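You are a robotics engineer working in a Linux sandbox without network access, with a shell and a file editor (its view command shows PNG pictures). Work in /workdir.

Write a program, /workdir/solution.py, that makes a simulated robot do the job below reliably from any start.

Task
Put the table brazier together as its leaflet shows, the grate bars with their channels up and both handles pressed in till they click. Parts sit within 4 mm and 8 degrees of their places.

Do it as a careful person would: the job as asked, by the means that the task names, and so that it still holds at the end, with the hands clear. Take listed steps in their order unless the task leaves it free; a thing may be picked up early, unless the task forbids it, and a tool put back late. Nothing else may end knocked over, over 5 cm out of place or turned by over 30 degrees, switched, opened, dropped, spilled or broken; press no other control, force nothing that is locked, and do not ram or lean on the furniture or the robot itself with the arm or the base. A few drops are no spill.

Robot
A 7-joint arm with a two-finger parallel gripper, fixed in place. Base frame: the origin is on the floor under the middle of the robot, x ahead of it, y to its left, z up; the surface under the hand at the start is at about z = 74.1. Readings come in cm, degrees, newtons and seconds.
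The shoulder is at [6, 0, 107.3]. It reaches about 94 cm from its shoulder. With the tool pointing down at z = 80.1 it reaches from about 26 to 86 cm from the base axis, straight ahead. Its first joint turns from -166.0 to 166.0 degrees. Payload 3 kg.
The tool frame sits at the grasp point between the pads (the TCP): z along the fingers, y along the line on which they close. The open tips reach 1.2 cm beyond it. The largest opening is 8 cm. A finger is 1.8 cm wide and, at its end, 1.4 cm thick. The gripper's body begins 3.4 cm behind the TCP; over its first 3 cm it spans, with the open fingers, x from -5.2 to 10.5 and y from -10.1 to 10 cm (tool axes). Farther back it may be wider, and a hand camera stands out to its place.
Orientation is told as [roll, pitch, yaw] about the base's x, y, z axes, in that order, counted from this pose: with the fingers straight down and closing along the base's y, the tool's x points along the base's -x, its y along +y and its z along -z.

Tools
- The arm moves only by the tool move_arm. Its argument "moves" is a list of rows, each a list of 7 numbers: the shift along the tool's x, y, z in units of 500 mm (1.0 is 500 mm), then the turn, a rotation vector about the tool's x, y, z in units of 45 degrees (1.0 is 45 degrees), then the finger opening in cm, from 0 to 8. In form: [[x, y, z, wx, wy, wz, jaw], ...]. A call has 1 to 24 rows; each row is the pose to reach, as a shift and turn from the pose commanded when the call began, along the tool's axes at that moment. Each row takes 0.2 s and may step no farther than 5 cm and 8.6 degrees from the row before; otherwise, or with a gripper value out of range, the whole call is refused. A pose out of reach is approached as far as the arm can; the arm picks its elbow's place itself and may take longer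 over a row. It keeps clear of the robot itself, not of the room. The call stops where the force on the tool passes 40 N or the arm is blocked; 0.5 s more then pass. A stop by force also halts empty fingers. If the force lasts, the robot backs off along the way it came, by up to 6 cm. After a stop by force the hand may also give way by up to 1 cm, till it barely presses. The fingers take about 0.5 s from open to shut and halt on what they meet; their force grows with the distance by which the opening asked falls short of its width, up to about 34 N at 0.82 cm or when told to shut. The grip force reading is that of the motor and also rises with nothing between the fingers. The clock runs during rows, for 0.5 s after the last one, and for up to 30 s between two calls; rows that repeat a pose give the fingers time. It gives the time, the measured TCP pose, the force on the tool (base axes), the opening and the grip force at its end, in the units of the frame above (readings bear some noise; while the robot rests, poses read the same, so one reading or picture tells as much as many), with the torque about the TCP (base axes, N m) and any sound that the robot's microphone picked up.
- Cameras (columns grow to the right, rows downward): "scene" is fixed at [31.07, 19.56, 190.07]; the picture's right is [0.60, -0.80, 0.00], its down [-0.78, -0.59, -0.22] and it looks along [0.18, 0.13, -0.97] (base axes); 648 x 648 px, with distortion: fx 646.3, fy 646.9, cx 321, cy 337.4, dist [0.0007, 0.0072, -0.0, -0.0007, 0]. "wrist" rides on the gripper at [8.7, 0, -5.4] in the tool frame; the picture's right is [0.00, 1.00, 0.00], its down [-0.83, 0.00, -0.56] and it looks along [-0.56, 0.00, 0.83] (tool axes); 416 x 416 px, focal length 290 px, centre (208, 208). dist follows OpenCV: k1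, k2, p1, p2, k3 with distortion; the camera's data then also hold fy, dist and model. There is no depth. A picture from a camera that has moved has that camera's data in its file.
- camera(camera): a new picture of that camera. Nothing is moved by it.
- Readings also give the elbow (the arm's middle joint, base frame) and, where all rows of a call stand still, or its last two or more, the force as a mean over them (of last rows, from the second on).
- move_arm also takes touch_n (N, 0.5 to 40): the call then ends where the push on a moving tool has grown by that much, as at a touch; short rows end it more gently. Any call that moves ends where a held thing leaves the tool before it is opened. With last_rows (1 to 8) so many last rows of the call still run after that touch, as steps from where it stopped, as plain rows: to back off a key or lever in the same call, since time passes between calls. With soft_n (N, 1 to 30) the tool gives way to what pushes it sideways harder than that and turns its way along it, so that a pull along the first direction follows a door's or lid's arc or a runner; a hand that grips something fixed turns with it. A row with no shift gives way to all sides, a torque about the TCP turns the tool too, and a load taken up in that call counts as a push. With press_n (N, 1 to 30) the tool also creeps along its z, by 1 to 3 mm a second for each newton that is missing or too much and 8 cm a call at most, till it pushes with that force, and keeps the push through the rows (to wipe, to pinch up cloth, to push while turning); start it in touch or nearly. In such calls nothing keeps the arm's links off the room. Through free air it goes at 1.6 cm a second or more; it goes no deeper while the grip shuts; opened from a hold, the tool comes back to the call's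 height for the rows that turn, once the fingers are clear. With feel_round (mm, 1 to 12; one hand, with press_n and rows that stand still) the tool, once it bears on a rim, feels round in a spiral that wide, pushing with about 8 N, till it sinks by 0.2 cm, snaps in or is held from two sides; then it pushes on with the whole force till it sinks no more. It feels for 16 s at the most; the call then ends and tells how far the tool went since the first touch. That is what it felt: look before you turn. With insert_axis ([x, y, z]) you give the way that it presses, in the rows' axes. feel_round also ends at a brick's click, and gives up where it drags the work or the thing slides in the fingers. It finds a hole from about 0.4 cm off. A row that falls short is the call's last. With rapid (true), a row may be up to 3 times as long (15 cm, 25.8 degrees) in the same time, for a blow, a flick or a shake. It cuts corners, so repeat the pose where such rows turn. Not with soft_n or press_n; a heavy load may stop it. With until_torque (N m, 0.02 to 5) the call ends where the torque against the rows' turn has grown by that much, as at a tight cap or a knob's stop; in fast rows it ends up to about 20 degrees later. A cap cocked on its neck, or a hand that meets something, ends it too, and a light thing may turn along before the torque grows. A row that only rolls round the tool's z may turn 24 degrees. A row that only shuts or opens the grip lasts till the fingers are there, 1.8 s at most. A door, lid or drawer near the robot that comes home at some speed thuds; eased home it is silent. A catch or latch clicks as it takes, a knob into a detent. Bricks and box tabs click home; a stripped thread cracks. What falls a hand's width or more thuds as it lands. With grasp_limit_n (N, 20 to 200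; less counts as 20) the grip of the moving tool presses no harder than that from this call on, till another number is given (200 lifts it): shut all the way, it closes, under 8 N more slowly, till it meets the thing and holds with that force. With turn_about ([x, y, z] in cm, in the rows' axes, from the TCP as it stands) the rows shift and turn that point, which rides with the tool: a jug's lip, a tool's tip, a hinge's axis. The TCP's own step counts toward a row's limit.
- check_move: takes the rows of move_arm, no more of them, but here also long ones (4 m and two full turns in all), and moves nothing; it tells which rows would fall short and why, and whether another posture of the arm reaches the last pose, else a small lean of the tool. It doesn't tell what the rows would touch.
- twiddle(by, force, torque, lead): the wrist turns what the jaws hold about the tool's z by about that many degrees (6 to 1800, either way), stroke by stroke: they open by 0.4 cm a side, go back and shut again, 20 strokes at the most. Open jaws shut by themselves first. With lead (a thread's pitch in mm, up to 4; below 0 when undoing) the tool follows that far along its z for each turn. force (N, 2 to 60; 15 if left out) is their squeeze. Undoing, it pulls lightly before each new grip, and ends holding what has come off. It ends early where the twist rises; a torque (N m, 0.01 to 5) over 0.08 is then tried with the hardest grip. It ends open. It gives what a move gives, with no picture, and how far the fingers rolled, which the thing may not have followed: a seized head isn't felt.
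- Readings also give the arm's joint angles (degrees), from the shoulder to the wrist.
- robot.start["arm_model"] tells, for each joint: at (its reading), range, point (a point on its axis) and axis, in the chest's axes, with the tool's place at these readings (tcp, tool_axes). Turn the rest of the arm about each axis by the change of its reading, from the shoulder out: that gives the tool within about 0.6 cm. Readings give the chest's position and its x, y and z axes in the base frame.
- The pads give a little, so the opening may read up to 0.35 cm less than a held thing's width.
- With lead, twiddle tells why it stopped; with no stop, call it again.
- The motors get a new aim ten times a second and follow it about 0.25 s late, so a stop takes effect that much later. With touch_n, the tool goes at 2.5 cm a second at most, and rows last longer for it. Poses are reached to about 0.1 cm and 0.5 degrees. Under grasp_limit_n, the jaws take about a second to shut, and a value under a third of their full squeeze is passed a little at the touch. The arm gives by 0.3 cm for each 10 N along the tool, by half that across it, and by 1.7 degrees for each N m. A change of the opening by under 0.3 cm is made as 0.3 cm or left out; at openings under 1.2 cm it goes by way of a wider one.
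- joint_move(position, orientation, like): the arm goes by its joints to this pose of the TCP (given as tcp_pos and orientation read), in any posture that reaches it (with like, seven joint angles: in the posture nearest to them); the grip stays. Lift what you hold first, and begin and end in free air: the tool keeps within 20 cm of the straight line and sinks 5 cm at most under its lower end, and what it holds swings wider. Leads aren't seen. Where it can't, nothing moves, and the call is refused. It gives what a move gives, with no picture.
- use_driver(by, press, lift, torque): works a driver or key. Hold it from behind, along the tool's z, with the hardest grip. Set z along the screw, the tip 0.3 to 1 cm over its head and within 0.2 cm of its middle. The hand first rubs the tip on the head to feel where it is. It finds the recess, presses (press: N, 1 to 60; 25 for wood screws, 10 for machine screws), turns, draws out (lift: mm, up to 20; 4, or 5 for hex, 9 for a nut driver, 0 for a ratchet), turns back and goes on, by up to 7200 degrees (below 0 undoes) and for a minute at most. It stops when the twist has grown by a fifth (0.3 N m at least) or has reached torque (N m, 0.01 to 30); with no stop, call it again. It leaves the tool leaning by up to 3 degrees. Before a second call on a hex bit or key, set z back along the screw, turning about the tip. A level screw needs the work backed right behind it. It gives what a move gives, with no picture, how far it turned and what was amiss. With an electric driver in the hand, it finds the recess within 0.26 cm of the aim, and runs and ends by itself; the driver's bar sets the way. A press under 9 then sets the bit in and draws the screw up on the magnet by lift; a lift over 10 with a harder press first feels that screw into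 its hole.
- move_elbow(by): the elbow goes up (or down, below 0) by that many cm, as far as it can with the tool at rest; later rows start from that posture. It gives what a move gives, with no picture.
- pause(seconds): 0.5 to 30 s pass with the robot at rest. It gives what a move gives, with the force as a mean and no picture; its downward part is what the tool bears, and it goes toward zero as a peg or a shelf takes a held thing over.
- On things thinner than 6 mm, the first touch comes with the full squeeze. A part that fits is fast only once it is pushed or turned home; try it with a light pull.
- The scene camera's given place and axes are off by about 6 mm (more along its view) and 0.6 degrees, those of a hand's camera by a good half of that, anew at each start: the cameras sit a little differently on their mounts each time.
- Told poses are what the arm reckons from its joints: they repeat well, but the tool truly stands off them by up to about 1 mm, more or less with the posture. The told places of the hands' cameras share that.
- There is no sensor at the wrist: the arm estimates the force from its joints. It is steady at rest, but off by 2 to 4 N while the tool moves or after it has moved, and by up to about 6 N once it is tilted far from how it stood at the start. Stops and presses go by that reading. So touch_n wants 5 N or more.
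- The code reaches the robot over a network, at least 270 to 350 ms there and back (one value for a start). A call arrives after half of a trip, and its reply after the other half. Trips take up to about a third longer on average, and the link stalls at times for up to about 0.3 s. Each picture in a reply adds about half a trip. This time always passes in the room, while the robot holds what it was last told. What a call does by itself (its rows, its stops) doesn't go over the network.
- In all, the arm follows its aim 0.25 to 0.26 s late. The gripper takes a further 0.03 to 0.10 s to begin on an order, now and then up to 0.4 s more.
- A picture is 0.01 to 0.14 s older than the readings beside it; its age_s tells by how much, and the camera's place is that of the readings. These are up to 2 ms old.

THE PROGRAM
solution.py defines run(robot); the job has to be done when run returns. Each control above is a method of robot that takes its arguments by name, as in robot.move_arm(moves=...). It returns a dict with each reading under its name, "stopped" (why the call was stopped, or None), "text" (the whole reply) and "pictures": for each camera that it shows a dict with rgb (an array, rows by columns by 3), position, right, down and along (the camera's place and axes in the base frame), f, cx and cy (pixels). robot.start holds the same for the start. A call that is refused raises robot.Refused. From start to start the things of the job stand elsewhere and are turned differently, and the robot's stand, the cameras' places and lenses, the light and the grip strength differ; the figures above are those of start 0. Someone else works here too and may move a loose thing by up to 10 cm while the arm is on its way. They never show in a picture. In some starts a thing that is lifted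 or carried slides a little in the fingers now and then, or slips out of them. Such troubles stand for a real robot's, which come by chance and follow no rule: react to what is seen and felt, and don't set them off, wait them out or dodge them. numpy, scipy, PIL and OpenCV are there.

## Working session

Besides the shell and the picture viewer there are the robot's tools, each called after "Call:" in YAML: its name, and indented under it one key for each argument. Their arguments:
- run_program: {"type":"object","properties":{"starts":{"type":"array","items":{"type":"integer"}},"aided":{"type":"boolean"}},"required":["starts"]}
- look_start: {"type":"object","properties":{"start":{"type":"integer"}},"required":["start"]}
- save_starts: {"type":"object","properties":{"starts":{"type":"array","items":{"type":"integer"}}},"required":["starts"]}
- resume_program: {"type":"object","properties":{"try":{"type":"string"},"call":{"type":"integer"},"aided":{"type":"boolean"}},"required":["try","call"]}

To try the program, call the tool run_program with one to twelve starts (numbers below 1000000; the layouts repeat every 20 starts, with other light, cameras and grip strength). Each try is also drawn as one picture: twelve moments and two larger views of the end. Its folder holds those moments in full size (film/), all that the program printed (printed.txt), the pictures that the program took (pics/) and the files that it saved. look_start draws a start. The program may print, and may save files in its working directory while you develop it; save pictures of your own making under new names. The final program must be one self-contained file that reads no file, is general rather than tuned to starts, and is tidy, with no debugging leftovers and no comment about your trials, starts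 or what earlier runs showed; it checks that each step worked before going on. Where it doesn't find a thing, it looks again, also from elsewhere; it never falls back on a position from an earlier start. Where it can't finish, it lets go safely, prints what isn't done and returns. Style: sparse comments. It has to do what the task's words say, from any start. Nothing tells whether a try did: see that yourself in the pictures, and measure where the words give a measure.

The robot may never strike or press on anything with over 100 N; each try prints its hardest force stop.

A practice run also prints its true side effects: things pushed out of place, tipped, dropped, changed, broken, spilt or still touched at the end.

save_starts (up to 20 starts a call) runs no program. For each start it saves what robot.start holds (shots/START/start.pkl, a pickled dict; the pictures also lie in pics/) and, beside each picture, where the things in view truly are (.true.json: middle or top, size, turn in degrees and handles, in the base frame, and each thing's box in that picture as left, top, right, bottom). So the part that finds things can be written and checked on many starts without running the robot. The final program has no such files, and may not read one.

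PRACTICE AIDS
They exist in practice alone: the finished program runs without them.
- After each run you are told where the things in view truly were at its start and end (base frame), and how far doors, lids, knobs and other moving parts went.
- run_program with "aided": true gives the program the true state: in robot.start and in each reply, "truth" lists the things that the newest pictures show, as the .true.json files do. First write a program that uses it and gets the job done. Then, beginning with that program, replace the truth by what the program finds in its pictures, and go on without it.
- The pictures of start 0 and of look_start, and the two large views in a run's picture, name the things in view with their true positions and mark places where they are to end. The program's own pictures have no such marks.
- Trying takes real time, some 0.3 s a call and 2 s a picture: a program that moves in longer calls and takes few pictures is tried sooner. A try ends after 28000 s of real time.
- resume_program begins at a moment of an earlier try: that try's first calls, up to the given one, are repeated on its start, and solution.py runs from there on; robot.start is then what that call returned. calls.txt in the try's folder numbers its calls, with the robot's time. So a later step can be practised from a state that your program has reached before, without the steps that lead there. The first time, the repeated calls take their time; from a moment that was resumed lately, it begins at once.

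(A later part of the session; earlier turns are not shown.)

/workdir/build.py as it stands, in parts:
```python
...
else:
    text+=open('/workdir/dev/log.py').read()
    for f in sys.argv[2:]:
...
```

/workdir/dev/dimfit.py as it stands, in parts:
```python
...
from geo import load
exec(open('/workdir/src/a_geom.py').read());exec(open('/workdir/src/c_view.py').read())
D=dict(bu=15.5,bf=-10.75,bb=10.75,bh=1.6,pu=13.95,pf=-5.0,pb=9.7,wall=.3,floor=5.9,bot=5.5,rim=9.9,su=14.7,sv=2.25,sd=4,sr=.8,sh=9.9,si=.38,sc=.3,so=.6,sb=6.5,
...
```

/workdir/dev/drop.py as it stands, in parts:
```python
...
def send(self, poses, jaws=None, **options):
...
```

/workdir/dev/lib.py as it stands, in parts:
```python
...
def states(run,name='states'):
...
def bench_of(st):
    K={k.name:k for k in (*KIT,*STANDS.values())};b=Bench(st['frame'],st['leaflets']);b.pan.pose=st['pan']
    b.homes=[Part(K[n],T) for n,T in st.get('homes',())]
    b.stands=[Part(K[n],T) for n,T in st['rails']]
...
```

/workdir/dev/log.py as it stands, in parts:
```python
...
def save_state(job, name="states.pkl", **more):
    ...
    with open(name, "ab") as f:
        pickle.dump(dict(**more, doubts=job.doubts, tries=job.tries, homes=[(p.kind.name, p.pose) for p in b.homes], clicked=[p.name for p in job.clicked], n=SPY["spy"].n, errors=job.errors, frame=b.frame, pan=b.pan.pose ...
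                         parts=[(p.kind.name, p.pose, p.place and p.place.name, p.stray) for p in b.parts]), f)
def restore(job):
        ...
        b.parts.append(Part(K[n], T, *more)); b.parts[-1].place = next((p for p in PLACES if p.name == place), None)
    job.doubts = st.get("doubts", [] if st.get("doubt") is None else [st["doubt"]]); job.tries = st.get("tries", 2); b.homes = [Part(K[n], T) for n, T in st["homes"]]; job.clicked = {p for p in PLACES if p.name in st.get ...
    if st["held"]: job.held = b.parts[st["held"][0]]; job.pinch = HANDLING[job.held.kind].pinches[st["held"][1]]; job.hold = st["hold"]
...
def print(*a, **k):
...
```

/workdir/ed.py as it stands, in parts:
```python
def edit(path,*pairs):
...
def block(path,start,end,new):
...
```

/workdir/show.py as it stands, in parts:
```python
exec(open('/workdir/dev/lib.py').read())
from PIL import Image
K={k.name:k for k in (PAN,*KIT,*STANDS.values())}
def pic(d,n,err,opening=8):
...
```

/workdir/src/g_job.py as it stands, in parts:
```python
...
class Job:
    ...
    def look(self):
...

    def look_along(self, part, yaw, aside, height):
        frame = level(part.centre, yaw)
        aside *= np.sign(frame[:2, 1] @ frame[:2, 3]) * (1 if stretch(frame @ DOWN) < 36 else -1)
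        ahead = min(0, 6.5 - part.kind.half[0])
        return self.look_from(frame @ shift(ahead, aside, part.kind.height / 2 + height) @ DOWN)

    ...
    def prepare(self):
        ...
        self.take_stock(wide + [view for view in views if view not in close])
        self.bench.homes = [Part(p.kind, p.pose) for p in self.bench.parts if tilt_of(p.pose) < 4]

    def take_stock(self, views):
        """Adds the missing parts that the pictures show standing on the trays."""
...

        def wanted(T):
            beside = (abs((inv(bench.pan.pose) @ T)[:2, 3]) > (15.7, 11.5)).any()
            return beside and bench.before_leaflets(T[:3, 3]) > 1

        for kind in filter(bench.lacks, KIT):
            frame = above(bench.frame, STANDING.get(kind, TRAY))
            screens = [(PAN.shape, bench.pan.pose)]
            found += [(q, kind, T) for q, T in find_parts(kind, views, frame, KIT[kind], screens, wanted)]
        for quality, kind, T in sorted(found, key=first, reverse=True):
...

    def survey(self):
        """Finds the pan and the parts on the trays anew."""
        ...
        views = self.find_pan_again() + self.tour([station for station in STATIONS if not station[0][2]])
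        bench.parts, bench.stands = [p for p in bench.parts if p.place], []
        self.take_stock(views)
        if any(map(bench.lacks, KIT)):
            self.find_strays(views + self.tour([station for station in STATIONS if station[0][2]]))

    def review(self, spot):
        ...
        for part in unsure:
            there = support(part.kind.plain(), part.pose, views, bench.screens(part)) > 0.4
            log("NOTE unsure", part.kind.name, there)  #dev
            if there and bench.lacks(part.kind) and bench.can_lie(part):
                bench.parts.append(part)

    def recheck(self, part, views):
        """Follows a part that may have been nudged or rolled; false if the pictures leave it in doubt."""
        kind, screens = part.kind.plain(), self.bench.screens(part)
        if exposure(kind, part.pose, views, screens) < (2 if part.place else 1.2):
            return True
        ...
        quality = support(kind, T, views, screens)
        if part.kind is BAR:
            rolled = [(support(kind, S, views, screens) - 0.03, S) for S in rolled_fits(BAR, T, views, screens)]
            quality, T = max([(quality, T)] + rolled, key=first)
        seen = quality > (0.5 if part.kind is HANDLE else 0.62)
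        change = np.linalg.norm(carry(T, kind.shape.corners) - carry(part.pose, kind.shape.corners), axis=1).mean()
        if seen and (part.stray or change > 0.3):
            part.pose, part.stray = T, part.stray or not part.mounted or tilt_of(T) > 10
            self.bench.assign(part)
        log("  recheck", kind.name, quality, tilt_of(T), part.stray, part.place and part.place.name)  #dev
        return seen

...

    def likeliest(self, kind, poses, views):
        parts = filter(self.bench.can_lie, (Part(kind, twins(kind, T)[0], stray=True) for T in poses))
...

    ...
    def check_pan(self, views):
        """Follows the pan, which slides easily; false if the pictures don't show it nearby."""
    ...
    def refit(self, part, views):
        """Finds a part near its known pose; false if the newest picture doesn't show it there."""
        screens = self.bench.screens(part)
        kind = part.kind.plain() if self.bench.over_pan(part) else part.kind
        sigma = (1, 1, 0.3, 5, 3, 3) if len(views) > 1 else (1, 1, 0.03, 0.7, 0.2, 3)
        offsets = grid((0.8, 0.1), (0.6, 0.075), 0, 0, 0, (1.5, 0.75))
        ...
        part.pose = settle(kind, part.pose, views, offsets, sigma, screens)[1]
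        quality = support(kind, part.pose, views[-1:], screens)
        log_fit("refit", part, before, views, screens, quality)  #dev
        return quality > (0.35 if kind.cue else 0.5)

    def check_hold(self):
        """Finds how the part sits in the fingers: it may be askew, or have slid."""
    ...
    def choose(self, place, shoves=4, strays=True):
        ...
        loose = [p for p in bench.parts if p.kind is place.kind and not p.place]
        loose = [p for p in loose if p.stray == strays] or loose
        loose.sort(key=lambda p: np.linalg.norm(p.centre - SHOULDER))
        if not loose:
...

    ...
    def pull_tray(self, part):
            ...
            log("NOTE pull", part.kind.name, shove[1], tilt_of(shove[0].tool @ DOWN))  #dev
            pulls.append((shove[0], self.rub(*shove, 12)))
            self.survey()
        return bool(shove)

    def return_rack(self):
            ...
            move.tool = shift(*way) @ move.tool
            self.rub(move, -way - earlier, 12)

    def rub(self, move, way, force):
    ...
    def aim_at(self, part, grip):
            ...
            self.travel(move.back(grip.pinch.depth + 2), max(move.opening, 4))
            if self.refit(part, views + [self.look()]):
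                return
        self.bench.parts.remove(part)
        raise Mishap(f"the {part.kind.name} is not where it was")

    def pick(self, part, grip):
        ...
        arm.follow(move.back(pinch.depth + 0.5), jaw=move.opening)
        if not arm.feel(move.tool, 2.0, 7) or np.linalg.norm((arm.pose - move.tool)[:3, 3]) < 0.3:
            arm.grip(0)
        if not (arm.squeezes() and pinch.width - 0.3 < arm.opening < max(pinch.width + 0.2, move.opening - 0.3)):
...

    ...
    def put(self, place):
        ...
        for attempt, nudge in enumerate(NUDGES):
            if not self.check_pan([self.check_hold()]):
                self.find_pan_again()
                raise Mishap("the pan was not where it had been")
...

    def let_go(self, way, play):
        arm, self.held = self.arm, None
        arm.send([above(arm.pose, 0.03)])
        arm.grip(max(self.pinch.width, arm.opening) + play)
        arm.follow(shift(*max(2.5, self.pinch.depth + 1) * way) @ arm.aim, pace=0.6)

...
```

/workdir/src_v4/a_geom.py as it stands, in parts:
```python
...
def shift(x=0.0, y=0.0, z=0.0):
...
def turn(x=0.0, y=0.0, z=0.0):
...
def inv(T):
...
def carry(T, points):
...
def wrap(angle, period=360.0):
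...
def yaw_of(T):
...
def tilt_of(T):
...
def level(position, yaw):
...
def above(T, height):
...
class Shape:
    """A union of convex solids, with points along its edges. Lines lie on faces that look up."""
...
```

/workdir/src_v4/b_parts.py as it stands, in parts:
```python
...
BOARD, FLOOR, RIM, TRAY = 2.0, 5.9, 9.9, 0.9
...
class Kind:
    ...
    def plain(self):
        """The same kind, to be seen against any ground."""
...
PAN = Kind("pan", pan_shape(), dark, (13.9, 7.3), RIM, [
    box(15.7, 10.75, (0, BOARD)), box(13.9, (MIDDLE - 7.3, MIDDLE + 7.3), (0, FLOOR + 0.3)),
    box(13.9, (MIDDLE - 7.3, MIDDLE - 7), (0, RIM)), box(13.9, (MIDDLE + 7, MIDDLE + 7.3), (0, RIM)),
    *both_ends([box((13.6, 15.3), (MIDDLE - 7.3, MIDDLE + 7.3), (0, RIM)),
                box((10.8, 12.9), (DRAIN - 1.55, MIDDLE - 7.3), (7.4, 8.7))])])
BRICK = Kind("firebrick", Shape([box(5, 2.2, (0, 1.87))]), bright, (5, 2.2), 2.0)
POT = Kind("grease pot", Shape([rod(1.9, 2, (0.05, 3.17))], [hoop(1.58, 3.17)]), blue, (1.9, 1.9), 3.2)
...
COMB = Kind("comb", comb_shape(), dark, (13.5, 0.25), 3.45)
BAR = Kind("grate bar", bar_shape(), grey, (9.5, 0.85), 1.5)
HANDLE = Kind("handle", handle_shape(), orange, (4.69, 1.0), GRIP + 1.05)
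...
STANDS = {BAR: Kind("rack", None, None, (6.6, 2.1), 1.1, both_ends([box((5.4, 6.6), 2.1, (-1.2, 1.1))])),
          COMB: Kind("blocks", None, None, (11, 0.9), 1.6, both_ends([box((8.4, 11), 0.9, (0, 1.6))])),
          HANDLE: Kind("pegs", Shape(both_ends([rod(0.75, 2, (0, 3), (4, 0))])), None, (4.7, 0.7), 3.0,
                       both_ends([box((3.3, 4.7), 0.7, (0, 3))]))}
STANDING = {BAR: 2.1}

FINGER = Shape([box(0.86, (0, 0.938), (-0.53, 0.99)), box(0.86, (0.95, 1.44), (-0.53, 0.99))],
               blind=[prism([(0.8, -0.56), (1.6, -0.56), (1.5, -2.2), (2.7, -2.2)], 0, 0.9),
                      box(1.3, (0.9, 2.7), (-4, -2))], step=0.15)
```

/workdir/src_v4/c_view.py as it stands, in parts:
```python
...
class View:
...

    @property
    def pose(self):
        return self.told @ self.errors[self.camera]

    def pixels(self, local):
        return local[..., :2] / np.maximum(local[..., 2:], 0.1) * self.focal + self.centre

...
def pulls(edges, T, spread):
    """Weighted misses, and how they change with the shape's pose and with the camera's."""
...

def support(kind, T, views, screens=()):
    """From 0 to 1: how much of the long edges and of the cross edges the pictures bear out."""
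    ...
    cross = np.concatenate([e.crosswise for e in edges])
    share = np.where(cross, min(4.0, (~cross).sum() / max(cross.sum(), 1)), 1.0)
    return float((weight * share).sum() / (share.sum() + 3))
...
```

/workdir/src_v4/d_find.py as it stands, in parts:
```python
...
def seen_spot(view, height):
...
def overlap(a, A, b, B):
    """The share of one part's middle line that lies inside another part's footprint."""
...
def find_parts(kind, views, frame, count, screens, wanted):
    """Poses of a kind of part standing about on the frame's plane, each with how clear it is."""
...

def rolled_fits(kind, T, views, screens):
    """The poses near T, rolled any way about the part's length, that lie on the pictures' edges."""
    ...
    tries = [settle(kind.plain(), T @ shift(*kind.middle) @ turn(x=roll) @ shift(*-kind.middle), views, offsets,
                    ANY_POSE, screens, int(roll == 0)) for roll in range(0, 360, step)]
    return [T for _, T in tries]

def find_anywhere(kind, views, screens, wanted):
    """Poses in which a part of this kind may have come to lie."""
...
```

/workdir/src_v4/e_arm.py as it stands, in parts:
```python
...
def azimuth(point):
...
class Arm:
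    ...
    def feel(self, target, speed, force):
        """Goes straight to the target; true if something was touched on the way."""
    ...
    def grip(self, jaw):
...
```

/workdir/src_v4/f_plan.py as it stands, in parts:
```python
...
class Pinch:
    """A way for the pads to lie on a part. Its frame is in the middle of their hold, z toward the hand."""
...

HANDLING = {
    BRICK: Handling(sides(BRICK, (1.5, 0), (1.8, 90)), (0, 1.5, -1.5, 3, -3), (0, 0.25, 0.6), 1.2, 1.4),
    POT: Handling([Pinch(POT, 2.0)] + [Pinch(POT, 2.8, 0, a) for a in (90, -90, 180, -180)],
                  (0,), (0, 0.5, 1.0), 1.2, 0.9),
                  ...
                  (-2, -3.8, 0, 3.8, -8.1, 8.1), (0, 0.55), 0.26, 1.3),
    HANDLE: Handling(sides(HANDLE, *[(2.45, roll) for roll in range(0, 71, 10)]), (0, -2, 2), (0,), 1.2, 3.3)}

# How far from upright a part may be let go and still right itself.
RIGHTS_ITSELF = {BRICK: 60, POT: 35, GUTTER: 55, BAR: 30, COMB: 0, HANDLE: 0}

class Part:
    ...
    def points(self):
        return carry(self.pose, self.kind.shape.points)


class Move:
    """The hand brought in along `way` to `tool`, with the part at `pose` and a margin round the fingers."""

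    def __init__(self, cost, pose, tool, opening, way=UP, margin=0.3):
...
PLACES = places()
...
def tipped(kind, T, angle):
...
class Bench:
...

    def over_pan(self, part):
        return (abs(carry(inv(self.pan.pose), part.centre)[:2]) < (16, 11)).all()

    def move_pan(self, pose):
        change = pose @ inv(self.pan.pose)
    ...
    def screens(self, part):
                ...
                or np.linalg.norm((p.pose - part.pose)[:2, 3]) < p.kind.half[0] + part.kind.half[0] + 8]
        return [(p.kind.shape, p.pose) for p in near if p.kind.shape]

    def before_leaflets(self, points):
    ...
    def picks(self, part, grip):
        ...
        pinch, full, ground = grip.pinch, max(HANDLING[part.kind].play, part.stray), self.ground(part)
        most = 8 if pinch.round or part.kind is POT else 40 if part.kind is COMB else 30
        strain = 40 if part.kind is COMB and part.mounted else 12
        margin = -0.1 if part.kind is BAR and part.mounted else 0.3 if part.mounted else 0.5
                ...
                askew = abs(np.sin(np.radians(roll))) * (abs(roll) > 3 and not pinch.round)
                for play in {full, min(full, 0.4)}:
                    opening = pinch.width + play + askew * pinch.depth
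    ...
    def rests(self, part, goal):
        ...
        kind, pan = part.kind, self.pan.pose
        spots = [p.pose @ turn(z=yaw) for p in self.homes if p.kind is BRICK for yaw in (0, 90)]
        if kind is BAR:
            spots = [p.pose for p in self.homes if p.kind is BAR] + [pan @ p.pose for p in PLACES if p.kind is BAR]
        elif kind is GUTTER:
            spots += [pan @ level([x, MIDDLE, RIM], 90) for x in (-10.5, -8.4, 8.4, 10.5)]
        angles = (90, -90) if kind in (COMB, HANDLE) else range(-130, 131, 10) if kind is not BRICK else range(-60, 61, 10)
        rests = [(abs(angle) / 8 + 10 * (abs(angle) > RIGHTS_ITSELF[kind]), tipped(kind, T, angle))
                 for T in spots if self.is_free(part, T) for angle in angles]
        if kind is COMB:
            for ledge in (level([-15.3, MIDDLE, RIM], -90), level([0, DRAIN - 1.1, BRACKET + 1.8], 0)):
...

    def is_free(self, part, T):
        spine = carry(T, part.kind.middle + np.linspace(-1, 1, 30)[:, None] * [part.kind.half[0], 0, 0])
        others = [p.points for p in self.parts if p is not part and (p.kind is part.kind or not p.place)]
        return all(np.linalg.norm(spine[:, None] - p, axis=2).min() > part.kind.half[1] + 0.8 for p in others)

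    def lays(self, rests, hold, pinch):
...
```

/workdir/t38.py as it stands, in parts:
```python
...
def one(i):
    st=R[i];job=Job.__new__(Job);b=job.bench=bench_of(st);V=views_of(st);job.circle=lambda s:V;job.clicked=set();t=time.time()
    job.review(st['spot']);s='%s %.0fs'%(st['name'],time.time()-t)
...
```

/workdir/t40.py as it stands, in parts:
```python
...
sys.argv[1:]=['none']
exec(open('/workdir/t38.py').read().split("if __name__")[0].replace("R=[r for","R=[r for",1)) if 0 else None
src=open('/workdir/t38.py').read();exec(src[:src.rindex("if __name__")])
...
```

```bash
cd /workdir; export OMP_NUM_THREADS=1 OPENBLAS_NUM_THREADS=1; grep -n "stock handle\|recheck handle\|cand handle" runs/029_start36/log.txt | head -40; python3 sm.py '029*' q 0 | tail -1; echo; python3 show.py 029_start36 340 344 348 693 802 827
```

```text
60:   cand handle 0.74 0.53 0.53 [25.6 -7.5 -0. ] 1
61:   cand handle 0.72 0.54 0.54 [25.5 -7.5 -0. ] 2
62:   cand handle 0.7 0.54 0.53 [28.3  3.6 -0.1] 4
63:   cand handle 0.66 0.63 0.61 [-1.2 17.3  0. ] 0
64:   cand handle 0.65 0.54 0.52 [26.3 -7.6 -0.1] 4
65:   cand handle 0.64 0.53 0.5 [25.6 -7.5 -0. ] 1
66:   cand handle 0.62 0.55 0.51 [28.4  3.7 -0.1] 5
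67:   cand handle 0.55 0.22 0.19 [  5.9 -22.7  -0.1] 2
68:   cand handle 0.55 0.26 0.22 [-32.6  -9.5   0.5] 1
69:   cand handle 0.54 0.22 -0.8 [-14.9   3.7  -0.2] 3
70:   cand handle 0.53 0.2 0.18 [ -7.9 -22.6   0.1] 4
71:   cand handle 0.53 0.28 0.24 [ -5.5 -23.2  -0.1] 2
84:stock handle 0.61 [-1.17 17.28  0.94] 0.28
90:stock handle 0.54 [25.45 -7.47  0.86] 2.35
168:  recheck handle 0.75 0.42 False None
370:   cand handle 0.73 0.56 0.56 [25.3 -7.5 -0. ] 4
371:   cand handle 0.7 0.54 0.54 [27.5  3.6 -0.1] 3
372:   cand handle 0.64 0.64 0.6 [-1.2 17.   0.1] 0
373:   cand handle 0.61 0.56 0.52 [27.4  4.1 -0. ] 3
374:   cand handle 0.53 0.23 0.2 [-15.9   4.6   0. ] 3
375:   cand handle 0.52 0.26 0.22 [-32.5  -9.4   0.2] 1
385:stock handle 0.6 [-1.24 16.98  1.  ] 0.07
388:stock handle 0.56 [25.26 -7.54  0.89] 4.06
570:  recheck handle 0.29 4.14 False None
605:   cand handle 0.73 0.57 0.57 [25.2 -7.5  0. ] 4
606:   cand handle 0.7 0.54 0.54 [27.5  3.6 -0.1] 3
607:   cand handle 0.61 0.17 0.16 [-19.9 -17.1   0.3] 2
608:   cand handle 0.61 0.56 0.52 [27.4  3.9 -0. ] 4
609:   cand handle 0.57 0.67 0.6 [-1.2 17.8  0.1] 2
610:   cand handle 0.56 0.21 0.18 [-33.5 -16.5  -0.3] 4
618:stock handle 0.6 [-1.19 17.81  0.96] 1.53
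619:stock handle 0.57 [25.25 -7.54  0.91] 4.21
1154:  recheck handle 0.7 84.71 True None
1174:  recheck handle 0.32 83.7 True None
1204:  recheck handle 0.29 78.72 True None
1262:   cand handle 0.71 0.55 0.55 [28.2  3.5 -0.1] 4
1263:   cand handle 0.62 0.16 0.14 [-19.8 -16.8   0.2] 2
1264:   cand handle 0.61 0.35 0.33 [-18.1   9.2   0. ] 6
1265:   cand handle 0.56 0.17 0.15 [-33.7 -17.2  -0.2] 2
1266:   cand handle 0.53 0.17 0.14 [-33.3  -2.3  -0.4] 7
('hold', 'comb') 11 [0.66 0.68 0.76]; ('hold', 'firebrick') 18 [0.69 0.71 0.79]; ('hold', 'grate bar') 64 [0.49 0.63 0.77]; ('hold', 'grease pot') 8 [0.64 0.65 0.75]; ('hold', 'gutter') 6 [0.74 0.74 0.76]; ('hold', 'handle') 7 [0.72 0.74 0.8 ]; ('pan', 'pan') 200 [0.29 0.41 0.5 ]; ('refit', 'comb') 24 [0.47 0.5  0.64]; ('refit', 'firebrick') 60 [0.05 0.63 0.8 ]; ('refit', 'grate bar') 134 [0.46 0.51 0.73]; ('refit', 'grease pot') 12 [0.68 0.68 0.72]; ('refit', 'gutter') 12 [0.52 0.55 0.63]; ('refit', 'handle') 17 [0.17 0.45 0.64]; ('stray', 'grate bar') 19 [0.51 0.63 0.95]; ('stray', 'grease pot') 3 [1.54 1.56 1.71]; ('stray', 'handle') 7 [0.6  0.62 0.82]; 
```

View /workdir/v/a.png

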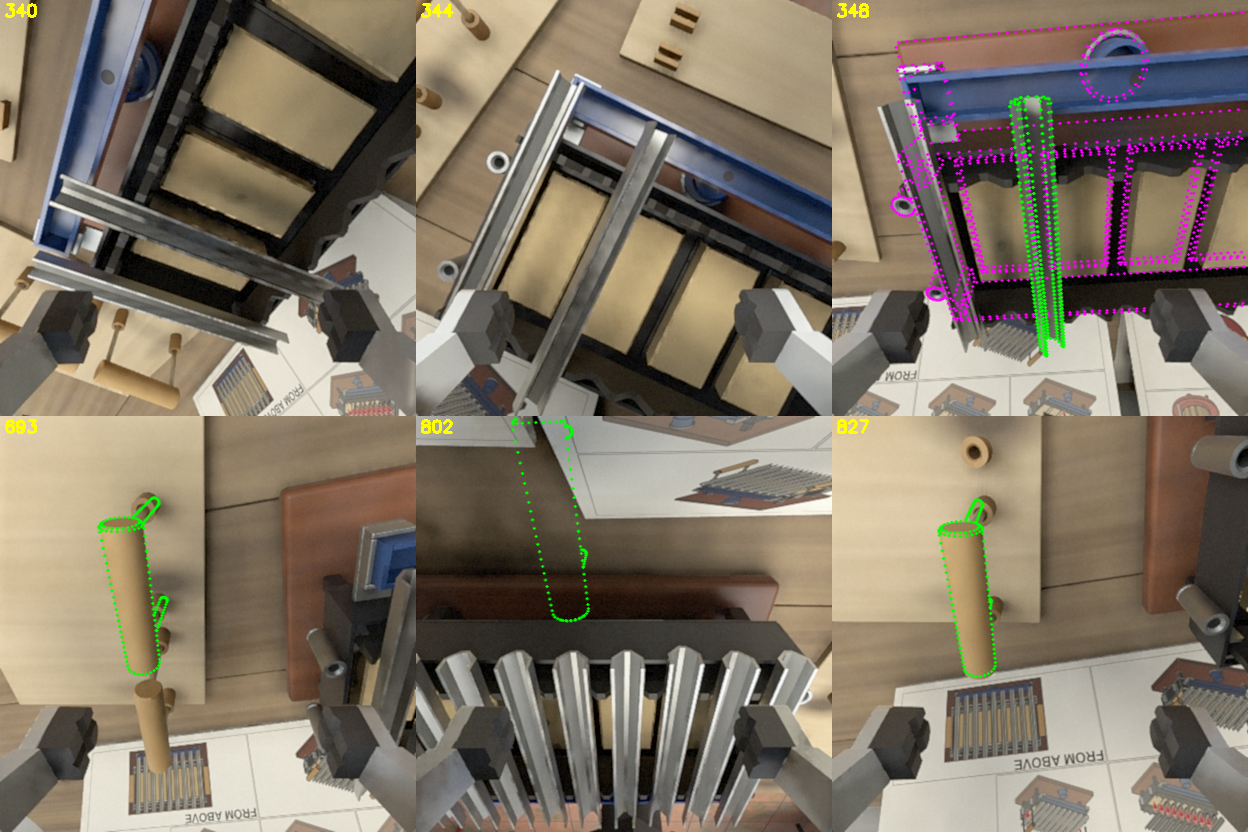

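```bash
cd /workdir; export OMP_NUM_THREADS=1 OPENBLAS_NUM_THREADS=1; cat > t42.py <<'EOF'
exec(open('/workdir/dev/rev.py').read())
from multiprocessing import Pool
cv2.setNumThreads(1)
D={}
for d in sorted(glob.glob('runs/0[12]*')):
    if os.path.exists(d+'/states.pkl') and int(d[5:8])>=19 and glob.glob(d+'/pics/*.png') and states(d[5:])[0]['n']<45: D[d.split('_')[1]]=d
def log(*a): pass
PEG=copy.copy(HANDLE);PEG.shape=Shape(HANDLE.shape.solids+STANDS[HANDLE].shape.solids)
def one(d):
    st=states(d[5:])[0];b=bench_of(st)
    calls=[int(l.split()[0]) for l in open(d+'/calls.txt') if l.rstrip().endswith('camera')][:16]
    V=[pic(d,n,st['errors']) for n in calls]
    def is_close(v):
        p=carry(inv(b.frame),seen_spot(v,b.frame[2,3]+7));return abs(p[0])<10 and abs(p[1])<6
    V=V[:3]+[v for v in V[3:] if not is_close(v)]
    def wanted(T):
        beside = (abs((inv(b.pan.pose) @ T)[:2, 3]) > (15.7, 11.5)).any()
        return beside and b.before_leaflets(T[:3, 3]) > 1
    s=d[5:]
    for k in (HANDLE,PEG):
        F=sorted(find_parts(k,V,above(b.frame,TRAY),2,[(PAN.shape,b.pan.pose)],wanted),key=first,reverse=True);out=[]
        for q,T in F:
            if not any(overlap(k,T,k,S)>.3 for _,S in out): out.append((q,T))
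        s+=' | '+' '.join('%.2f(%.0f,%.0f t%.0f)'%(q,*carry(inv(b.frame),T[:3,3])[:2],tilt_of(T)) for q,T in out[:3])
    print(s,flush=True)
with Pool(2) as p: p.map(one,list(D.values()),1)
EOF
time python3 t42.py
```

```text
026_start25 | 0.54(23,-9 t4) 0.50(24,2 t4) 0.43(3,13 t3) | 0.61(24,-9 t0) 0.58(23,3 t0) 0.43(3,13 t3)
022_start40 | 0.55(21,-10 t5) 0.53(21,1 t3) 0.48(-2,15 t4) | 0.62(22,-10 t0) 0.61(22,1 t0) 0.42(-2,15 t2)
020_start46 | 0.60(25,-4 t5) 0.57(24,7 t5) 0.27(5,-24 t4) | 0.69(24,-4 t0) 0.59(24,8 t0) 0.26(3,12 t5)
022_start43 | 0.54(23,2 t4) 0.53(23,-10 t3) 0.35(33,17 t5) | 0.62(23,-9 t0) 0.58(23,2 t0) 0.25(-37,-12 t1)
026_start7 | 0.54(22,-9 t3) 0.53(23,3 t5) 0.31(-32,-11 t1) | 0.64(22,-9 t0) 0.60(22,3 t0) 0.25(-33,-13 t1)
023_start61 | 0.64(27,-9 t3) 0.56(28,3 t4) 0.46(41,18 t7) | 0.71(27,-9 t0) 0.61(28,3 t0) 0.29(40,17 t4)
023_start66 | 0.59(25,-4 t4) 0.57(24,7 t4) 0.38(3,13 t4) | 0.68(24,-4 t0) 0.61(24,8 t0) 0.38(3,13 t4)
023_start63 | 0.57(23,2 t4) 0.56(22,-10 t5) 0.45(33,17 t5) | 0.64(23,-9 t0) 0.64(23,2 t0) 0.38(33,18 t9)
023_start71 | 0.63(22,-10 t5) 0.60(21,1 t4) 0.32(-32,-12 t1) | 0.70(23,-10 t0) 0.66(22,2 t0) 0.36(-31,-11 t2)
023_start69 | 0.56(22,2 t4) 0.53(22,-9 t3) 0.36(-29,10 t2) | 0.64(22,-9 t0) 0.61(22,3 t0) 0.34(-29,10 t7)
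023_start72 | 0.57(25,-9 t5) 0.53(25,3 t5) 0.20(-25,-14 t2) | 0.64(25,-9 t0) 0.60(25,3 t0) 0.21(-5,-22 t1)
023_start74 | 0.59(22,-12 t5) 0.58(22,-0 t5) 0.27(6,-25 t1) | 0.70(21,-12 t0) 0.65(21,-0 t0) 0.31(35,13 t2)
023_start75 | 0.56(21,2 t3) 0.56(21,-10 t4) 0.35(30,17 t3) | 0.68(22,-9 t0) 0.67(22,2 t0) 0.36(-2,17 t6)
026_start10 | 0.54(26,-9 t5) 0.52(25,2 t5) 0.22(-18,2 t4) | 0.61(25,-9 t0) 0.60(24,2 t0) 0.20(-33,-5 t1)
026_start2 | 0.61(21,-10 t5) 0.57(22,1 t5) 0.42(36,17 t3) | 0.70(22,-10 t0) 0.67(22,1 t0) 0.33(-31,-23 t2)
026_start21 | 0.68(27,-9 t4) 0.58(28,2 t4) 0.27(7,-22 t2) | 0.74(27,-9 t0) 0.66(28,3 t0) 0.26(-5,-22 t2)
026_start34 | 0.61(22,-0 t4) 0.60(22,-12 t5) 0.30(-5,-24 t2) | 0.71(21,-12 t0) 0.69(21,-0 t0) 0.28(-3,-25 t1)
029_start36 | 0.61(-1,17 t0) 0.54(25,-7 t2) 0.53(28,4 t4) | 0.64(26,-7 t0) 0.62(28,4 t0) 0.61(-1,17 t1)
026_start6 | 0.50(24,7 t4) 0.50(25,-4 t4) 0.32(23,15 t1) | 0.62(24,-4 t0) 0.54(24,8 t0) 0.28(3,12 t3)
028_start13 | 0.54(24,-8 t2) 0.49(25,3 t4) 0.24(-33,-9 t4) | 0.64(25,-8 t0) 0.56(25,4 t0) 0.20(-33,-10 t1)
029_start11 | 0.63(22,-10 t5) 0.60(21,1 t4) 0.31(-34,-14 t3) | 0.70(23,-10 t0) 0.68(22,2 t0) 0.30(-33,-15 t1)
029_start12 | 0.57(26,-9 t4) 0.57(25,3 t4) 0.30(-30,-13 t1) | 0.63(25,3 t0) 0.63(25,-9 t0) 0.30(-30,-14 t3)
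029_start19 | 0.57(21,-5 t4) 0.55(23,-16 t5) 0.29(-29,-15 t1) | 0.62(22,-16 t0) 0.62(22,-5 t0) 0.28(-29,-14 t2)
real	1m36.302s
user	3m0.719s
sys	0m0.920s
```

```bash
cd /workdir; export OMP_NUM_THREADS=1 OPENBLAS_NUM_THREADS=1; cat > /tmp/e.py <<'EOF'
import sys; sys.path.insert(0,'/workdir')
from ed import *
edit('b_parts.py',
'''STANDING = {BAR: 2.1}
''','''STANDING = {BAR: 2.1}
PEGGED = copy.copy(HANDLE)
PEGGED.shape = Shape(HANDLE.shape.solids + STANDS[HANDLE].shape.solids)
''')
edit('c_view.py',
'def support(kind, T, views, screens=()):','def support(kind, T, views, screens=(), cross_weight=4.0):',
'min(4.0, (~cross)','min(cross_weight, (~cross)')
edit('d_find.py',
'def rolled_fits(kind, T, views, screens):','def rolled_fits(kind, T, views, screens, thorough=False):',
'int(roll == 0))','int(thorough or roll == 0))',
'''def find_anywhere(''','''def true_roll(T, views, screens):
    """A bar's long edges look much alike however it is rolled; close pictures of its ends tell."""
    def merit(S):
        return support(BAR.plain(), S, views, screens, cross_weight=99) + 0.04 * (S is T)

    return T if merit(T) > 0.82 else max([T] + rolled_fits(BAR, T, views, screens, True), key=merit)


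def find_anywhere(''')
edit('f_plan.py',
'[(2.45, roll) for roll in range(0, 71, 10)]), (0, -2, 2), (0,), 1.2, 3.3)}','[(2.45, roll) for roll in (*range(0, 71, 10), 90, 110, 130)]),\n                     (0, -2, 2), (0,), 1.2, 3.3)}',
'GUTTER: 55, BAR: 30','GUTTER: 55, BAR: 20',
'''    @property
    def centre(self):''','''    @property
    def model(self):
        return PEGGED if self.mounted and self.kind is HANDLE else self.kind

    @property
    def centre(self):''',
'''        return [(p.kind.shape, p.pose) for p in near if p.kind.shape]
''','''        return [(p.kind.shape, p.pose) for p in near if p.kind.shape and not (p in self.stands and p.is_at(part))]

    def keep_stands(self, old):
        """Keeps the empty ones of the earlier stands, unless their tray has moved."""
        moved = {new.kind for new in self.stands if not any(map(new.is_at, old))}
        self.stands += [s for s in old if s.kind not in moved and not any(map(s.is_at, self.stands))]
''',
'''        return carry(self.pose, self.kind.shape.points)

''','''        return carry(self.pose, self.kind.shape.points)

    def is_at(self, other):
        return other is not None and np.linalg.norm((self.pose - other.pose)[:3, 3]) < 1.6

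''',
'''        most = 8 if pinch.round or part.kind is POT else 40 if part.kind is COMB else 30
''','''        most = 8 if pinch.round else {POT: 8, BAR: 22, COMB: 40}.get(part.kind, 30)
''',
'for play in {full, min(full, 0.4)}:','for play in {full, min(HANDLING[part.kind].play, 0.4)}:',
'''        spots = [p.pose @ turn(z=yaw) for p in self.homes if p.kind is BRICK for yaw in (0, 90)]
''','''        spots = [T @ turn(z=yaw) for T in self.homes for yaw in (0, 90)]
''',
'''            spots = [p.pose for p in self.homes if p.kind is BAR] + [pan @ p.pose for p in PLACES if p.kind is BAR]
''','''            spots = [s.pose for s in self.stands if s.kind is STANDS[BAR]]
            spots += [pan @ place.pose for place in PLACES if place.kind is BAR]
''',
'''        angles = (90, -90) if kind in (COMB, HANDLE) else range(-130, 131, 10) if kind is not BRICK else range(-60, 61, 10)
        rests = [(abs(angle) / 8 + 10 * (abs(angle) > RIGHTS_ITSELF[kind]), tipped(kind, T, angle))
                 for T in spots if self.is_free(part, T) for angle in angles]
''','''        most = 60 if kind is BRICK else 130
        angles = (90, -90) if kind in (COMB, HANDLE) else range(-most, most + 1, 10)
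        rests = [(abs(angle) / 8 + 10 * (abs(angle) > RIGHTS_ITSELF[kind]) + 3 * max(0, 3.5 - gap),
                  tipped(kind, T, angle)) for T in spots if (gap := self.gap_beside(part, T)) > 0.8 for angle in angles]
''',
'def is_free(self, part, T):','def gap_beside(self, part, T):',
'''        return all(np.linalg.norm(spine[:, None] - p, axis=2).min() > part.kind.half[1] + 0.8 for p in others)
''','''        return min((np.linalg.norm(spine[:, None] - p, axis=2).min() for p in others), default=9) - part.kind.half[1]
''')
edit('g_job.py',
'''    def look_along(self, part, yaw, aside, height):''','''    def look_along(self, part, yaw, aside, height, back=0):''',
'''        ahead = min(0, 6.5 - part.kind.half[0])
''','''        ahead = min(0, 6.5 - part.kind.half[0]) - back
''',
'''        self.bench.homes = [Part(p.kind, p.pose) for p in self.bench.parts if tilt_of(p.pose) < 4]
''','''        self.bench.homes = [p.pose for p in self.bench.parts if p.kind is BRICK and tilt_of(p.pose) < 4]
''',
'''            beside = (abs((inv(bench.pan.pose) @ T)[:2, 3]) > (15.7, 11.5)).any()
            return beside and bench.before_leaflets(T[:3, 3]) > 1
''','''            x, y, _ = carry(inv(bench.pan.pose), T[:3, 3])
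            return (abs(x) > 15.7 or y < -11.5) and bench.before_leaflets(T[:3, 3]) > 1
''',
'''            screens = [(PAN.shape, bench.pan.pose)]
            found += [(q, kind, T) for q, T in find_parts(kind, views,''','''            model, screens = Part(kind, frame).model, [(PAN.shape, bench.pan.pose)]
            found += [(q, kind, T) for q, T in find_parts(model, views,''',
'''        bench.parts, bench.stands = [p for p in bench.parts if p.place], []
        self.take_stock(views)
''','''        stands, bench.stands, bench.parts = bench.stands, [], [p for p in bench.parts if p.place]
        self.take_stock(views)
        bench.keep_stands(stands)
''',
'support(part.kind.plain(), part.pose, views, bench.screens(part)) > 0.4','support(part.model.plain(), part.pose, views, bench.screens(part)) > 0.4',
'''        """Follows a part that may have been nudged or rolled; false if the pictures leave it in doubt."""
        kind, screens = part.kind.plain(), self.bench.screens(part)
''','''        """Follows a part that may have been nudged; false if the pictures leave it in doubt."""
        kind, screens = part.model.plain(), self.bench.screens(part)
''',
'''        if part.kind is BAR:
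            rolled = [(support(kind, S, views, screens) - 0.03, S) for S in rolled_fits(BAR, T, views, screens)]
            quality, T = max([(quality, T)] + rolled, key=first)
''','',
'''        if seen and (part.stray or change > 0.3):
            part.pose, part.stray = T, part.stray or not part.mounted or tilt_of(T) > 10
            self.bench.assign(part)
''','''        if seen and change > 0.3:
            part.pose, part.stray = T, part.stray or not part.mounted or tilt_of(T) > 10
            self.examine(part)
''',
'''                bench.parts.append(part)
                bench.assign(part)
''','''                bench.parts.append(part)
                self.examine(part)
''',
'''    def likeliest(''','''    def examine(self, part):
        """Sees whether a part lies in a place and, from close by, how a stray bar is rolled."""
        if part.kind is BAR and part.stray:
            yaw = azimuth(part.centre) + 45
            yaw += wrap(yaw_of(part.pose) - yaw, 180)
            views = [self.look_along(part, yaw, aside, 7, back) for aside, back in ((0, 9), (-4, 0), (4, 0))]
            self.refit(part, views)
        self.bench.assign(part)

    def likeliest(''',
'''        kind = part.kind.plain() if self.bench.over_pan(part) else part.kind
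''','''        kind = part.kind.plain() if part.stray or part.place else part.model
''',
'''        quality = support(kind, part.pose, views[-1:], screens)
''','''        if part.kind is BAR and len(views) > 1:
            unrolled = part.pose  #dev
            part.pose = true_roll(part.pose, views, screens)
            log("NOTE roll" if abs(tilt_of(unrolled) - tilt_of(part.pose)) > 10 else "roll", round(tilt_of(unrolled)), round(tilt_of(part.pose)), *[support(BAR.plain(), T, views, screens, 99) for T in (unrolled, part.pose)])  #dev
        quality = support(kind, part.pose, views[-1:], screens)
''',
'''            if self.refit(part, views + [self.look()]):
                return
''','''            if self.refit(part, views + [self.look()]):
                part.stray = part.kind is BAR and tilt_of(part.pose) > 15
                return
''',
'''        loose = [p for p in loose if p.stray == strays] or loose
''','''        fresh = [p for p in loose if sum(np.linalg.norm(T[:3, 3] - p.points, axis=1).min() < 2 for T in bench.failed) < 2]
        loose = [p for p in fresh if p.stray == strays] or fresh or loose
''',
'''            pulls.append((shove[0], self.rub(*shove, 12)))
            self.survey()
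''','''            pulls.append((shove[0], self.slide_tray(part.kind, *shove)))
            self.survey()
''',
'''            self.rub(move, -way - earlier, 12)
''','''            self.slide_tray(BAR, move, -way - earlier)

    def slide_tray(self, kind, move, way):
        gone = self.rub(move, way, 12)
        for stand in (s for s in self.bench.stands if s.kind is STANDS[kind]):
            stand.pose = shift(*gone) @ stand.pose
        return gone
''',
'''        if not arm.feel(move.tool, 2.0, 7) or np.linalg.norm((arm.pose - move.tool)[:3, 3]) < 0.3:
''','''        spare = max(0.3, (grip.bite - 0.6 * pinch.depth) * part.stray)
        if not arm.feel(move.tool, 2.0, 7) or np.linalg.norm((arm.pose - move.tool)[:3, 3]) < spare:
''',
'''            if not self.check_pan([self.check_hold()]):
''','''            if not self.check_pan([self.check_hold()]) and self.tries:
''',
'''        arm.send([above(arm.pose, 0.03)])
        arm.grip(max(self.pinch.width, arm.opening) + play)
''','''        width = max(self.pinch.width, arm.opening)
        arm.send([above(arm.pose, 0.03)])
        arm.grip(width + play)
''')
block('f_plan.py','    def over_pan(','    def move_pan(','')
edit('/workdir/dev/log.py','homes=[(p.kind.name, p.pose) for p in b.homes]','homes=[("firebrick", T) for T in b.homes]','b.homes = [Part(K[n], T) for n, T in st["homes"]]','b.homes = [T for n, T in st["homes"] if n == "firebrick"]')
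edit('/workdir/dev/lib.py',"b.homes=[Part(K[n],T) for n,T in st.get('homes',())]","b.homes=[T for n,T in st.get('homes',()) if n=='firebrick']")
edit('/workdir/t38.py','job.circle=lambda s:V;','job.circle=lambda s:V;job.examine=b.assign;')
EOF
python3 /tmp/e.py; grep -n "over_pan\|is_free" src/*.py; time python3 t38.py '029*' 12#481 12#492 36#710; python3 show.py 029_start12 484 488 490
```

```text
029/36#710 28s
029/12#481 63s
   handle[ 16. -18.   2.] t98 cost 41 pinch[-90.   0.] hand[ -2.   0. -20.] lean21 askew-4 room[0.4 0.6] -> lay[36. -6.  2.] t89 lean19 9s
   handle[-23.   1.   2.] t114 cost inf NONE push None drag None 7s
   grate bar[-14.   1.  11.] t41 cost 9 pinch[0. 0.] hand[-8.1  0.5 -0. ] lean41 askew1 room[1.  2.1] -> put[-13.   1.  11.] t0 lean0 5s
real	1m25.775s
user	1m47.791s
sys	0m0.279s
```

View /workdir/v/a.png

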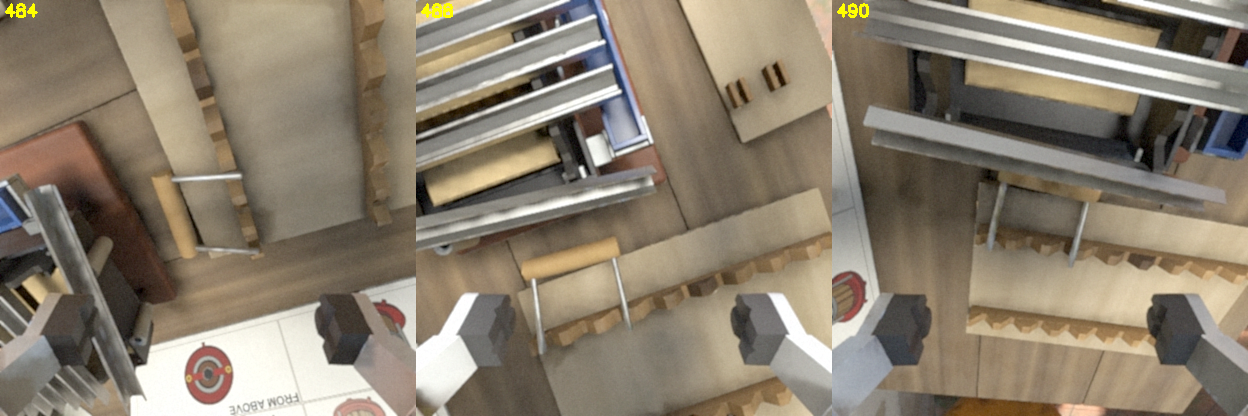

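```bash
cd /workdir; export OMP_NUM_THREADS=1 OPENBLAS_NUM_THREADS=1; cat > /tmp/e.py <<'EOF'
import sys; sys.path.insert(0,'/workdir')
from ed import *
edit('f_plan.py',
'''HANDLING = {
''','''def by_leg(side):
    pinch = Pinch(HANDLE, 1.0, side * 180)
    pinch.width, pinch.frame = 0.6, shift(4, 0, 3.4) @ turn(x=side * 90) @ level([0, 0, -0.2], 90)
    return pinch


HANDLING = {
''',
'''90, 110, 130)]),
                     (0, -2, 2)''','''90, 110, 130)])
                     + [by_leg(1), by_leg(-1)], (0, -2, 2)''')
EOF
python3 /tmp/e.py; time python3 t38.py '029*' 12#481; grep -h "passed its limit" runs/02*/log.txt | sed 's/ miss.*jaw/ jaw/; s/ q \[.*stopped in/ /' | cut -c1-120
cat > solution.py <<'EOF'
def run(robot):
    z=[0]*6
    for j in (4.3,4.65):
        r=robot.move_arm(moves=[z+[j]]*2);print(j,r['opening'],r['grip_force'],r['tcp_pos'],r['stopped'])
EOF
```

```text
029/12#481 61s
   handle[ 16. -18.   2.] t98 cost 30 pinch[180.   0.] hand[ 0.   0.7 -6. ] lean2 askew-1 room[1.3 2.3] -> lay[40. -2.  2.] t91 lean5 10s
   handle[-23.   1.   2.] t114 cost inf NONE push None drag None 7s
   grate bar[-14.   1.  11.] t41 cost 9 pinch[0. 0.] hand[-8.1  0.5 -0. ] lean41 askew1 room[1.  2.1] -> put[-13.   1.  11.] t0 lean0 4s
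   mv#102 t249.3 n4 [ 76.63 -22.5   83.91] [ 1.7 -0.8 14.7] jaw 5.6 5.82 0.7  row 4: the force on the tool passed its li
MISHAP a move was stopped: stopped in row 4: the force on the tool passed its limit at 54 N (the readings are from after
   mv#265 t566.4 n2 [58.08 12.11 87.52] [-0.2 -3.3  6.6] jaw 1.95 2.69 0.0  row 2: the force on the tool passed its limi
   mv#47 t112.0 n2 [76.58 24.17 82.32] [ 8.3 -0.2 -4.1] jaw 4.65 4.97 0.1  row 2: the force on the tool passed its limit
   mv#455 t1001.8 n24 [67.5  49.12 76.68] [  0.1 -12.3  45.6] jaw 0.5 0.51 0.0  row 15: the force on the tool passed its
   mv#503 t1110.5 n24 [64.59 49.65 76.55] [  0.1 -11.8  45.7] jaw 0.5 0.45 0.1  row 4: the force on the tool passed its 
   mv#117 t259.8 n3 [72.45 12.18 82.24] [ 2.5 -7.5 -5.7] jaw 0.0 4.43 29.8  row 3: the force on the tool passed its limi
   mv#82 t206.1 n2 [ 27.44 -62.12  77.34] [-16.4  -0.5  42.9] jaw 0.0 1.3 0.0  row 1: the force on the tool passed its l
   mv#126 t341.1 n2 [ 29.   -63.86  77.  ] [-16.5  -0.7  42. ] jaw 0.0 4.14 0.1  row 1: the force on the tool passed its
   mv#47 t106.5 n2 [59.87 37.77 81.25] [ 8.2 -0.4  4.3] jaw 4.65 5.04 0.1  row 2: the force on the tool passed its limit
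real	1m24.161s
user	1m22.918s
sys	0m0.160s
```

Call:
resume_program:
  try: "029_start12"
  call: 46

```text
start 12: the program ran to its end; ended at 108 s after 2 calls; force stops 1, the hardest at 40 N; side effects: bz pan is still touched; picture: runs/030_start12/film.png
truly, at the start (base frame, cm): brazier pan middle [58.4, 28.3, 78.0], turned -86.0 degrees; grate bar middle [33.9, 58.7, 75.9], turned 4.0 degrees; grate bar middle [37.3, 58.9, 75.9], turned 4.0 degrees; grate bar middle [40.7, 59.2, 75.9], turned 4.0 degrees; grate bar middle [44.1, 59.4, 75.9], turned 4.0 degrees; grate bar middle [47.4, 59.6, 75.9], turned 4.0 degrees; grate bar middle [50.8, 59.9, 75.9], turned 4.0 degrees; grate bar middle [54.2, 60.1, 75.9], turned 4.0 degrees; grate bar middle [57.6, 60.3, 75.9], turned 4.0 degrees; grate bar middle [61.0, 60.6, 75.9], turned 4.0 degrees; grate comb middle [39.6, 27.1, 75.7], turned -81.0 degrees; grate comb middle [43.4, 27.7, 75.7], turned -81.0 degrees; grease gutter middle [35.3, 26.5, 74.9], turned -81.0 degrees; small firebrick middle [40.0, -8.6, 74.9], turned -7.0 degrees; small firebrick middle [51.7, -8.1, 75.0], turned 7.0 degrees; small firebrick middle [59.2, -7.2, 75.0], turned 7.0 degrees
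truly, at the end (base frame, cm): brazier pan middle [58.4, 28.3, 78.0], turned -86.0 degrees; grate bar middle [40.7, 59.2, 75.9], turned 4.0 degrees; grate bar middle [44.1, 59.4, 75.9], turned 4.0 degrees; grate bar middle [50.8, 59.9, 75.9], turned 4.0 degrees; grate bar middle [54.2, 60.1, 75.9], turned 4.0 degrees; grate bar middle [57.6, 60.3, 75.9], turned 4.0 degrees; grate bar middle [61.0, 60.6, 75.9], turned 4.0 degrees; grate comb middle [39.6, 27.1, 75.7], turned -81.0 degrees; grate comb middle [43.4, 27.7, 75.7], turned -81.0 degrees; grease gutter middle [35.3, 26.5, 74.9], turned -81.0 degrees; small firebrick middle [40.0, -8.6, 74.9], turned -7.0 degrees; small firebrick middle [59.9, 37.8, 80.0], turned -86.0 degrees; small firebrick middle [59.2, -7.2, 75.0], turned 7.0 degrees; small firebrick middle [67.8, -10.8, 75.0], turned 35.0 degrees; grease pot middle [40.0, 1.8, 75.6], turned 157.0 degrees; brazier handle middle [63.2, 3.8, 78.3], turned -83.0 degrees
4.3 4.39 20.7 [59.94, 37.56, 81.19] None
4.65 5.07 0.2 [59.91, 37.85, 81.29] stopped in row 2: the force on the tool passed its limit at 40 N (the readings are from after the stop); the commanded pose is now the measured one
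```

```bash
cd /workdir; cat > solution.py <<'EOF'
def run(robot):
    z=[0]*6;t=robot.start['time']
    for j in (4.70,4.70):
        r=robot.move_arm(moves=[z+[j]]*1);print(j,r['opening'],r['grip_force'],r['tcp_pos'],r['stopped'],r['time']-t);t=r['time']
EOF
```

```text
(no output)
```

Call:
resume_program:
  try: "029_start12"
  call: 46

```text
start 12: the program ran to its end; ended at 108 s after 2 calls; force stops 1, the hardest at 40 N; side effects: bz brick is still touched; picture: runs/031_start12/film.png
truly, at the start (base frame, cm): brazier pan middle [58.4, 28.3, 78.0], turned -86.0 degrees; grate bar middle [33.9, 58.7, 75.9], turned 4.0 degrees; grate bar middle [37.3, 58.9, 75.9], turned 4.0 degrees; grate bar middle [40.7, 59.2, 75.9], turned 4.0 degrees; grate bar middle [44.1, 59.4, 75.9], turned 4.0 degrees; grate bar middle [47.4, 59.6, 75.9], turned 4.0 degrees; grate bar middle [50.8, 59.9, 75.9], turned 4.0 degrees; grate bar middle [54.2, 60.1, 75.9], turned 4.0 degrees; grate bar middle [57.6, 60.3, 75.9], turned 4.0 degrees; grate bar middle [61.0, 60.6, 75.9], turned 4.0 degrees; grate comb middle [39.6, 27.1, 75.7], turned -81.0 degrees; grate comb middle [43.4, 27.7, 75.7], turned -81.0 degrees; grease gutter middle [35.3, 26.5, 74.9], turned -81.0 degrees; small firebrick middle [40.0, -8.6, 74.9], turned -7.0 degrees; small firebrick middle [51.7, -8.1, 75.0], turned 7.0 degrees; small firebrick middle [59.2, -7.2, 75.0], turned 7.0 degrees
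truly, at the end (base frame, cm): brazier pan middle [58.4, 28.3, 78.0], turned -86.0 degrees; grate bar middle [40.7, 59.2, 75.9], turned 4.0 degrees; grate bar middle [44.1, 59.4, 75.9], turned 4.0 degrees; grate bar middle [47.4, 59.6, 75.9], turned 4.0 degrees; grate bar middle [50.8, 59.9, 75.9], turned 4.0 degrees; grate bar middle [54.2, 60.1, 75.9], turned 4.0 degrees; grate bar middle [57.6, 60.3, 75.9], turned 4.0 degrees; grate bar middle [61.0, 60.6, 75.9], turned 4.0 degrees; grate comb middle [39.6, 27.1, 75.7], turned -81.0 degrees; grate comb middle [43.4, 27.7, 75.7], turned -81.0 degrees; grease gutter middle [35.3, 26.5, 74.9], turned -81.0 degrees; small firebrick middle [40.0, -8.6, 74.9], turned -7.0 degrees; small firebrick middle [59.9, 37.8, 80.0], turned -86.0 degrees; small firebrick middle [59.2, -7.2, 75.0], turned 7.0 degrees; small firebrick middle [67.8, -10.8, 75.0], turned 35.0 degrees; grease pot middle [40.0, 1.8, 75.6], turned 157.0 degrees
4.7 5.07 0.0 [59.95, 37.74, 81.32] stopped in row 1: the force on the tool passed its limit at 40 N (the readings are from after the stop); the commanded pose is now the measured one 1.0
4.7 4.68 1.1 [59.96, 37.7, 81.3] None 1.5999999999999943
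```

```bash
cd /workdir; export OMP_NUM_THREADS=1 OPENBLAS_NUM_THREADS=1; cat > /tmp/e.py <<'EOF'
import sys; sys.path.insert(0,'/workdir')
from ed import *
block('f_plan.py','def by_leg(side):','HANDLING = {','''def leg_pinches():
    for side, way in itertools.product((90, -90), repeat=2):
        pinch = Pinch(HANDLE, 1.0, 180)
        pinch.width, pinch.frame = 0.6, shift(4, 0, 3.4) @ turn(x=side) @ level([0, 0, -0.2], way)
        yield pinch


''')
edit('f_plan.py','+ [by_leg(1), by_leg(-1)]','+ list(leg_pinches())')
edit('g_job.py','''        width = max(self.pinch.width, arm.opening)
        arm.send([above(arm.pose, 0.03)])
        arm.grip(width + play)
''','''        arm.send([above(arm.pose, 0.03)])
        arm.grip(max(self.pinch.width, arm.opening) + play)
''')
EOF
python3 /tmp/e.py; time python3 t38.py '029*' 12#481; python3 build.py dev 029_start19:235
```

```text
029/12#481 60s
   handle[ 16. -18.   2.] t98 cost 30 pinch[180.   0.] hand[ 0.   0.7 -6. ] lean2 askew-1 room[1.3 2.3] -> lay[40. -2.  2.] t91 lean5 13s
   handle[-23.   1.   2.] t114 cost 37 pinch[180.   0.] hand[ 0.   0.6 45. ] lean21 askew-0 room[0.6 0.7] -> lay[37. 10.  2.] t91 lean44 9s
   grate bar[-14.   1.  11.] t41 cost 9 pinch[0. 0.] hand[-8.1  0.5 -0. ] lean41 askew1 room[1.  2.1] -> put[-13.   1.  11.] t0 lean0 4s
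resume at call 235 placed 8
2108 lines
real	1m27.883s
user	1m27.188s
sys	0m0.215s
```

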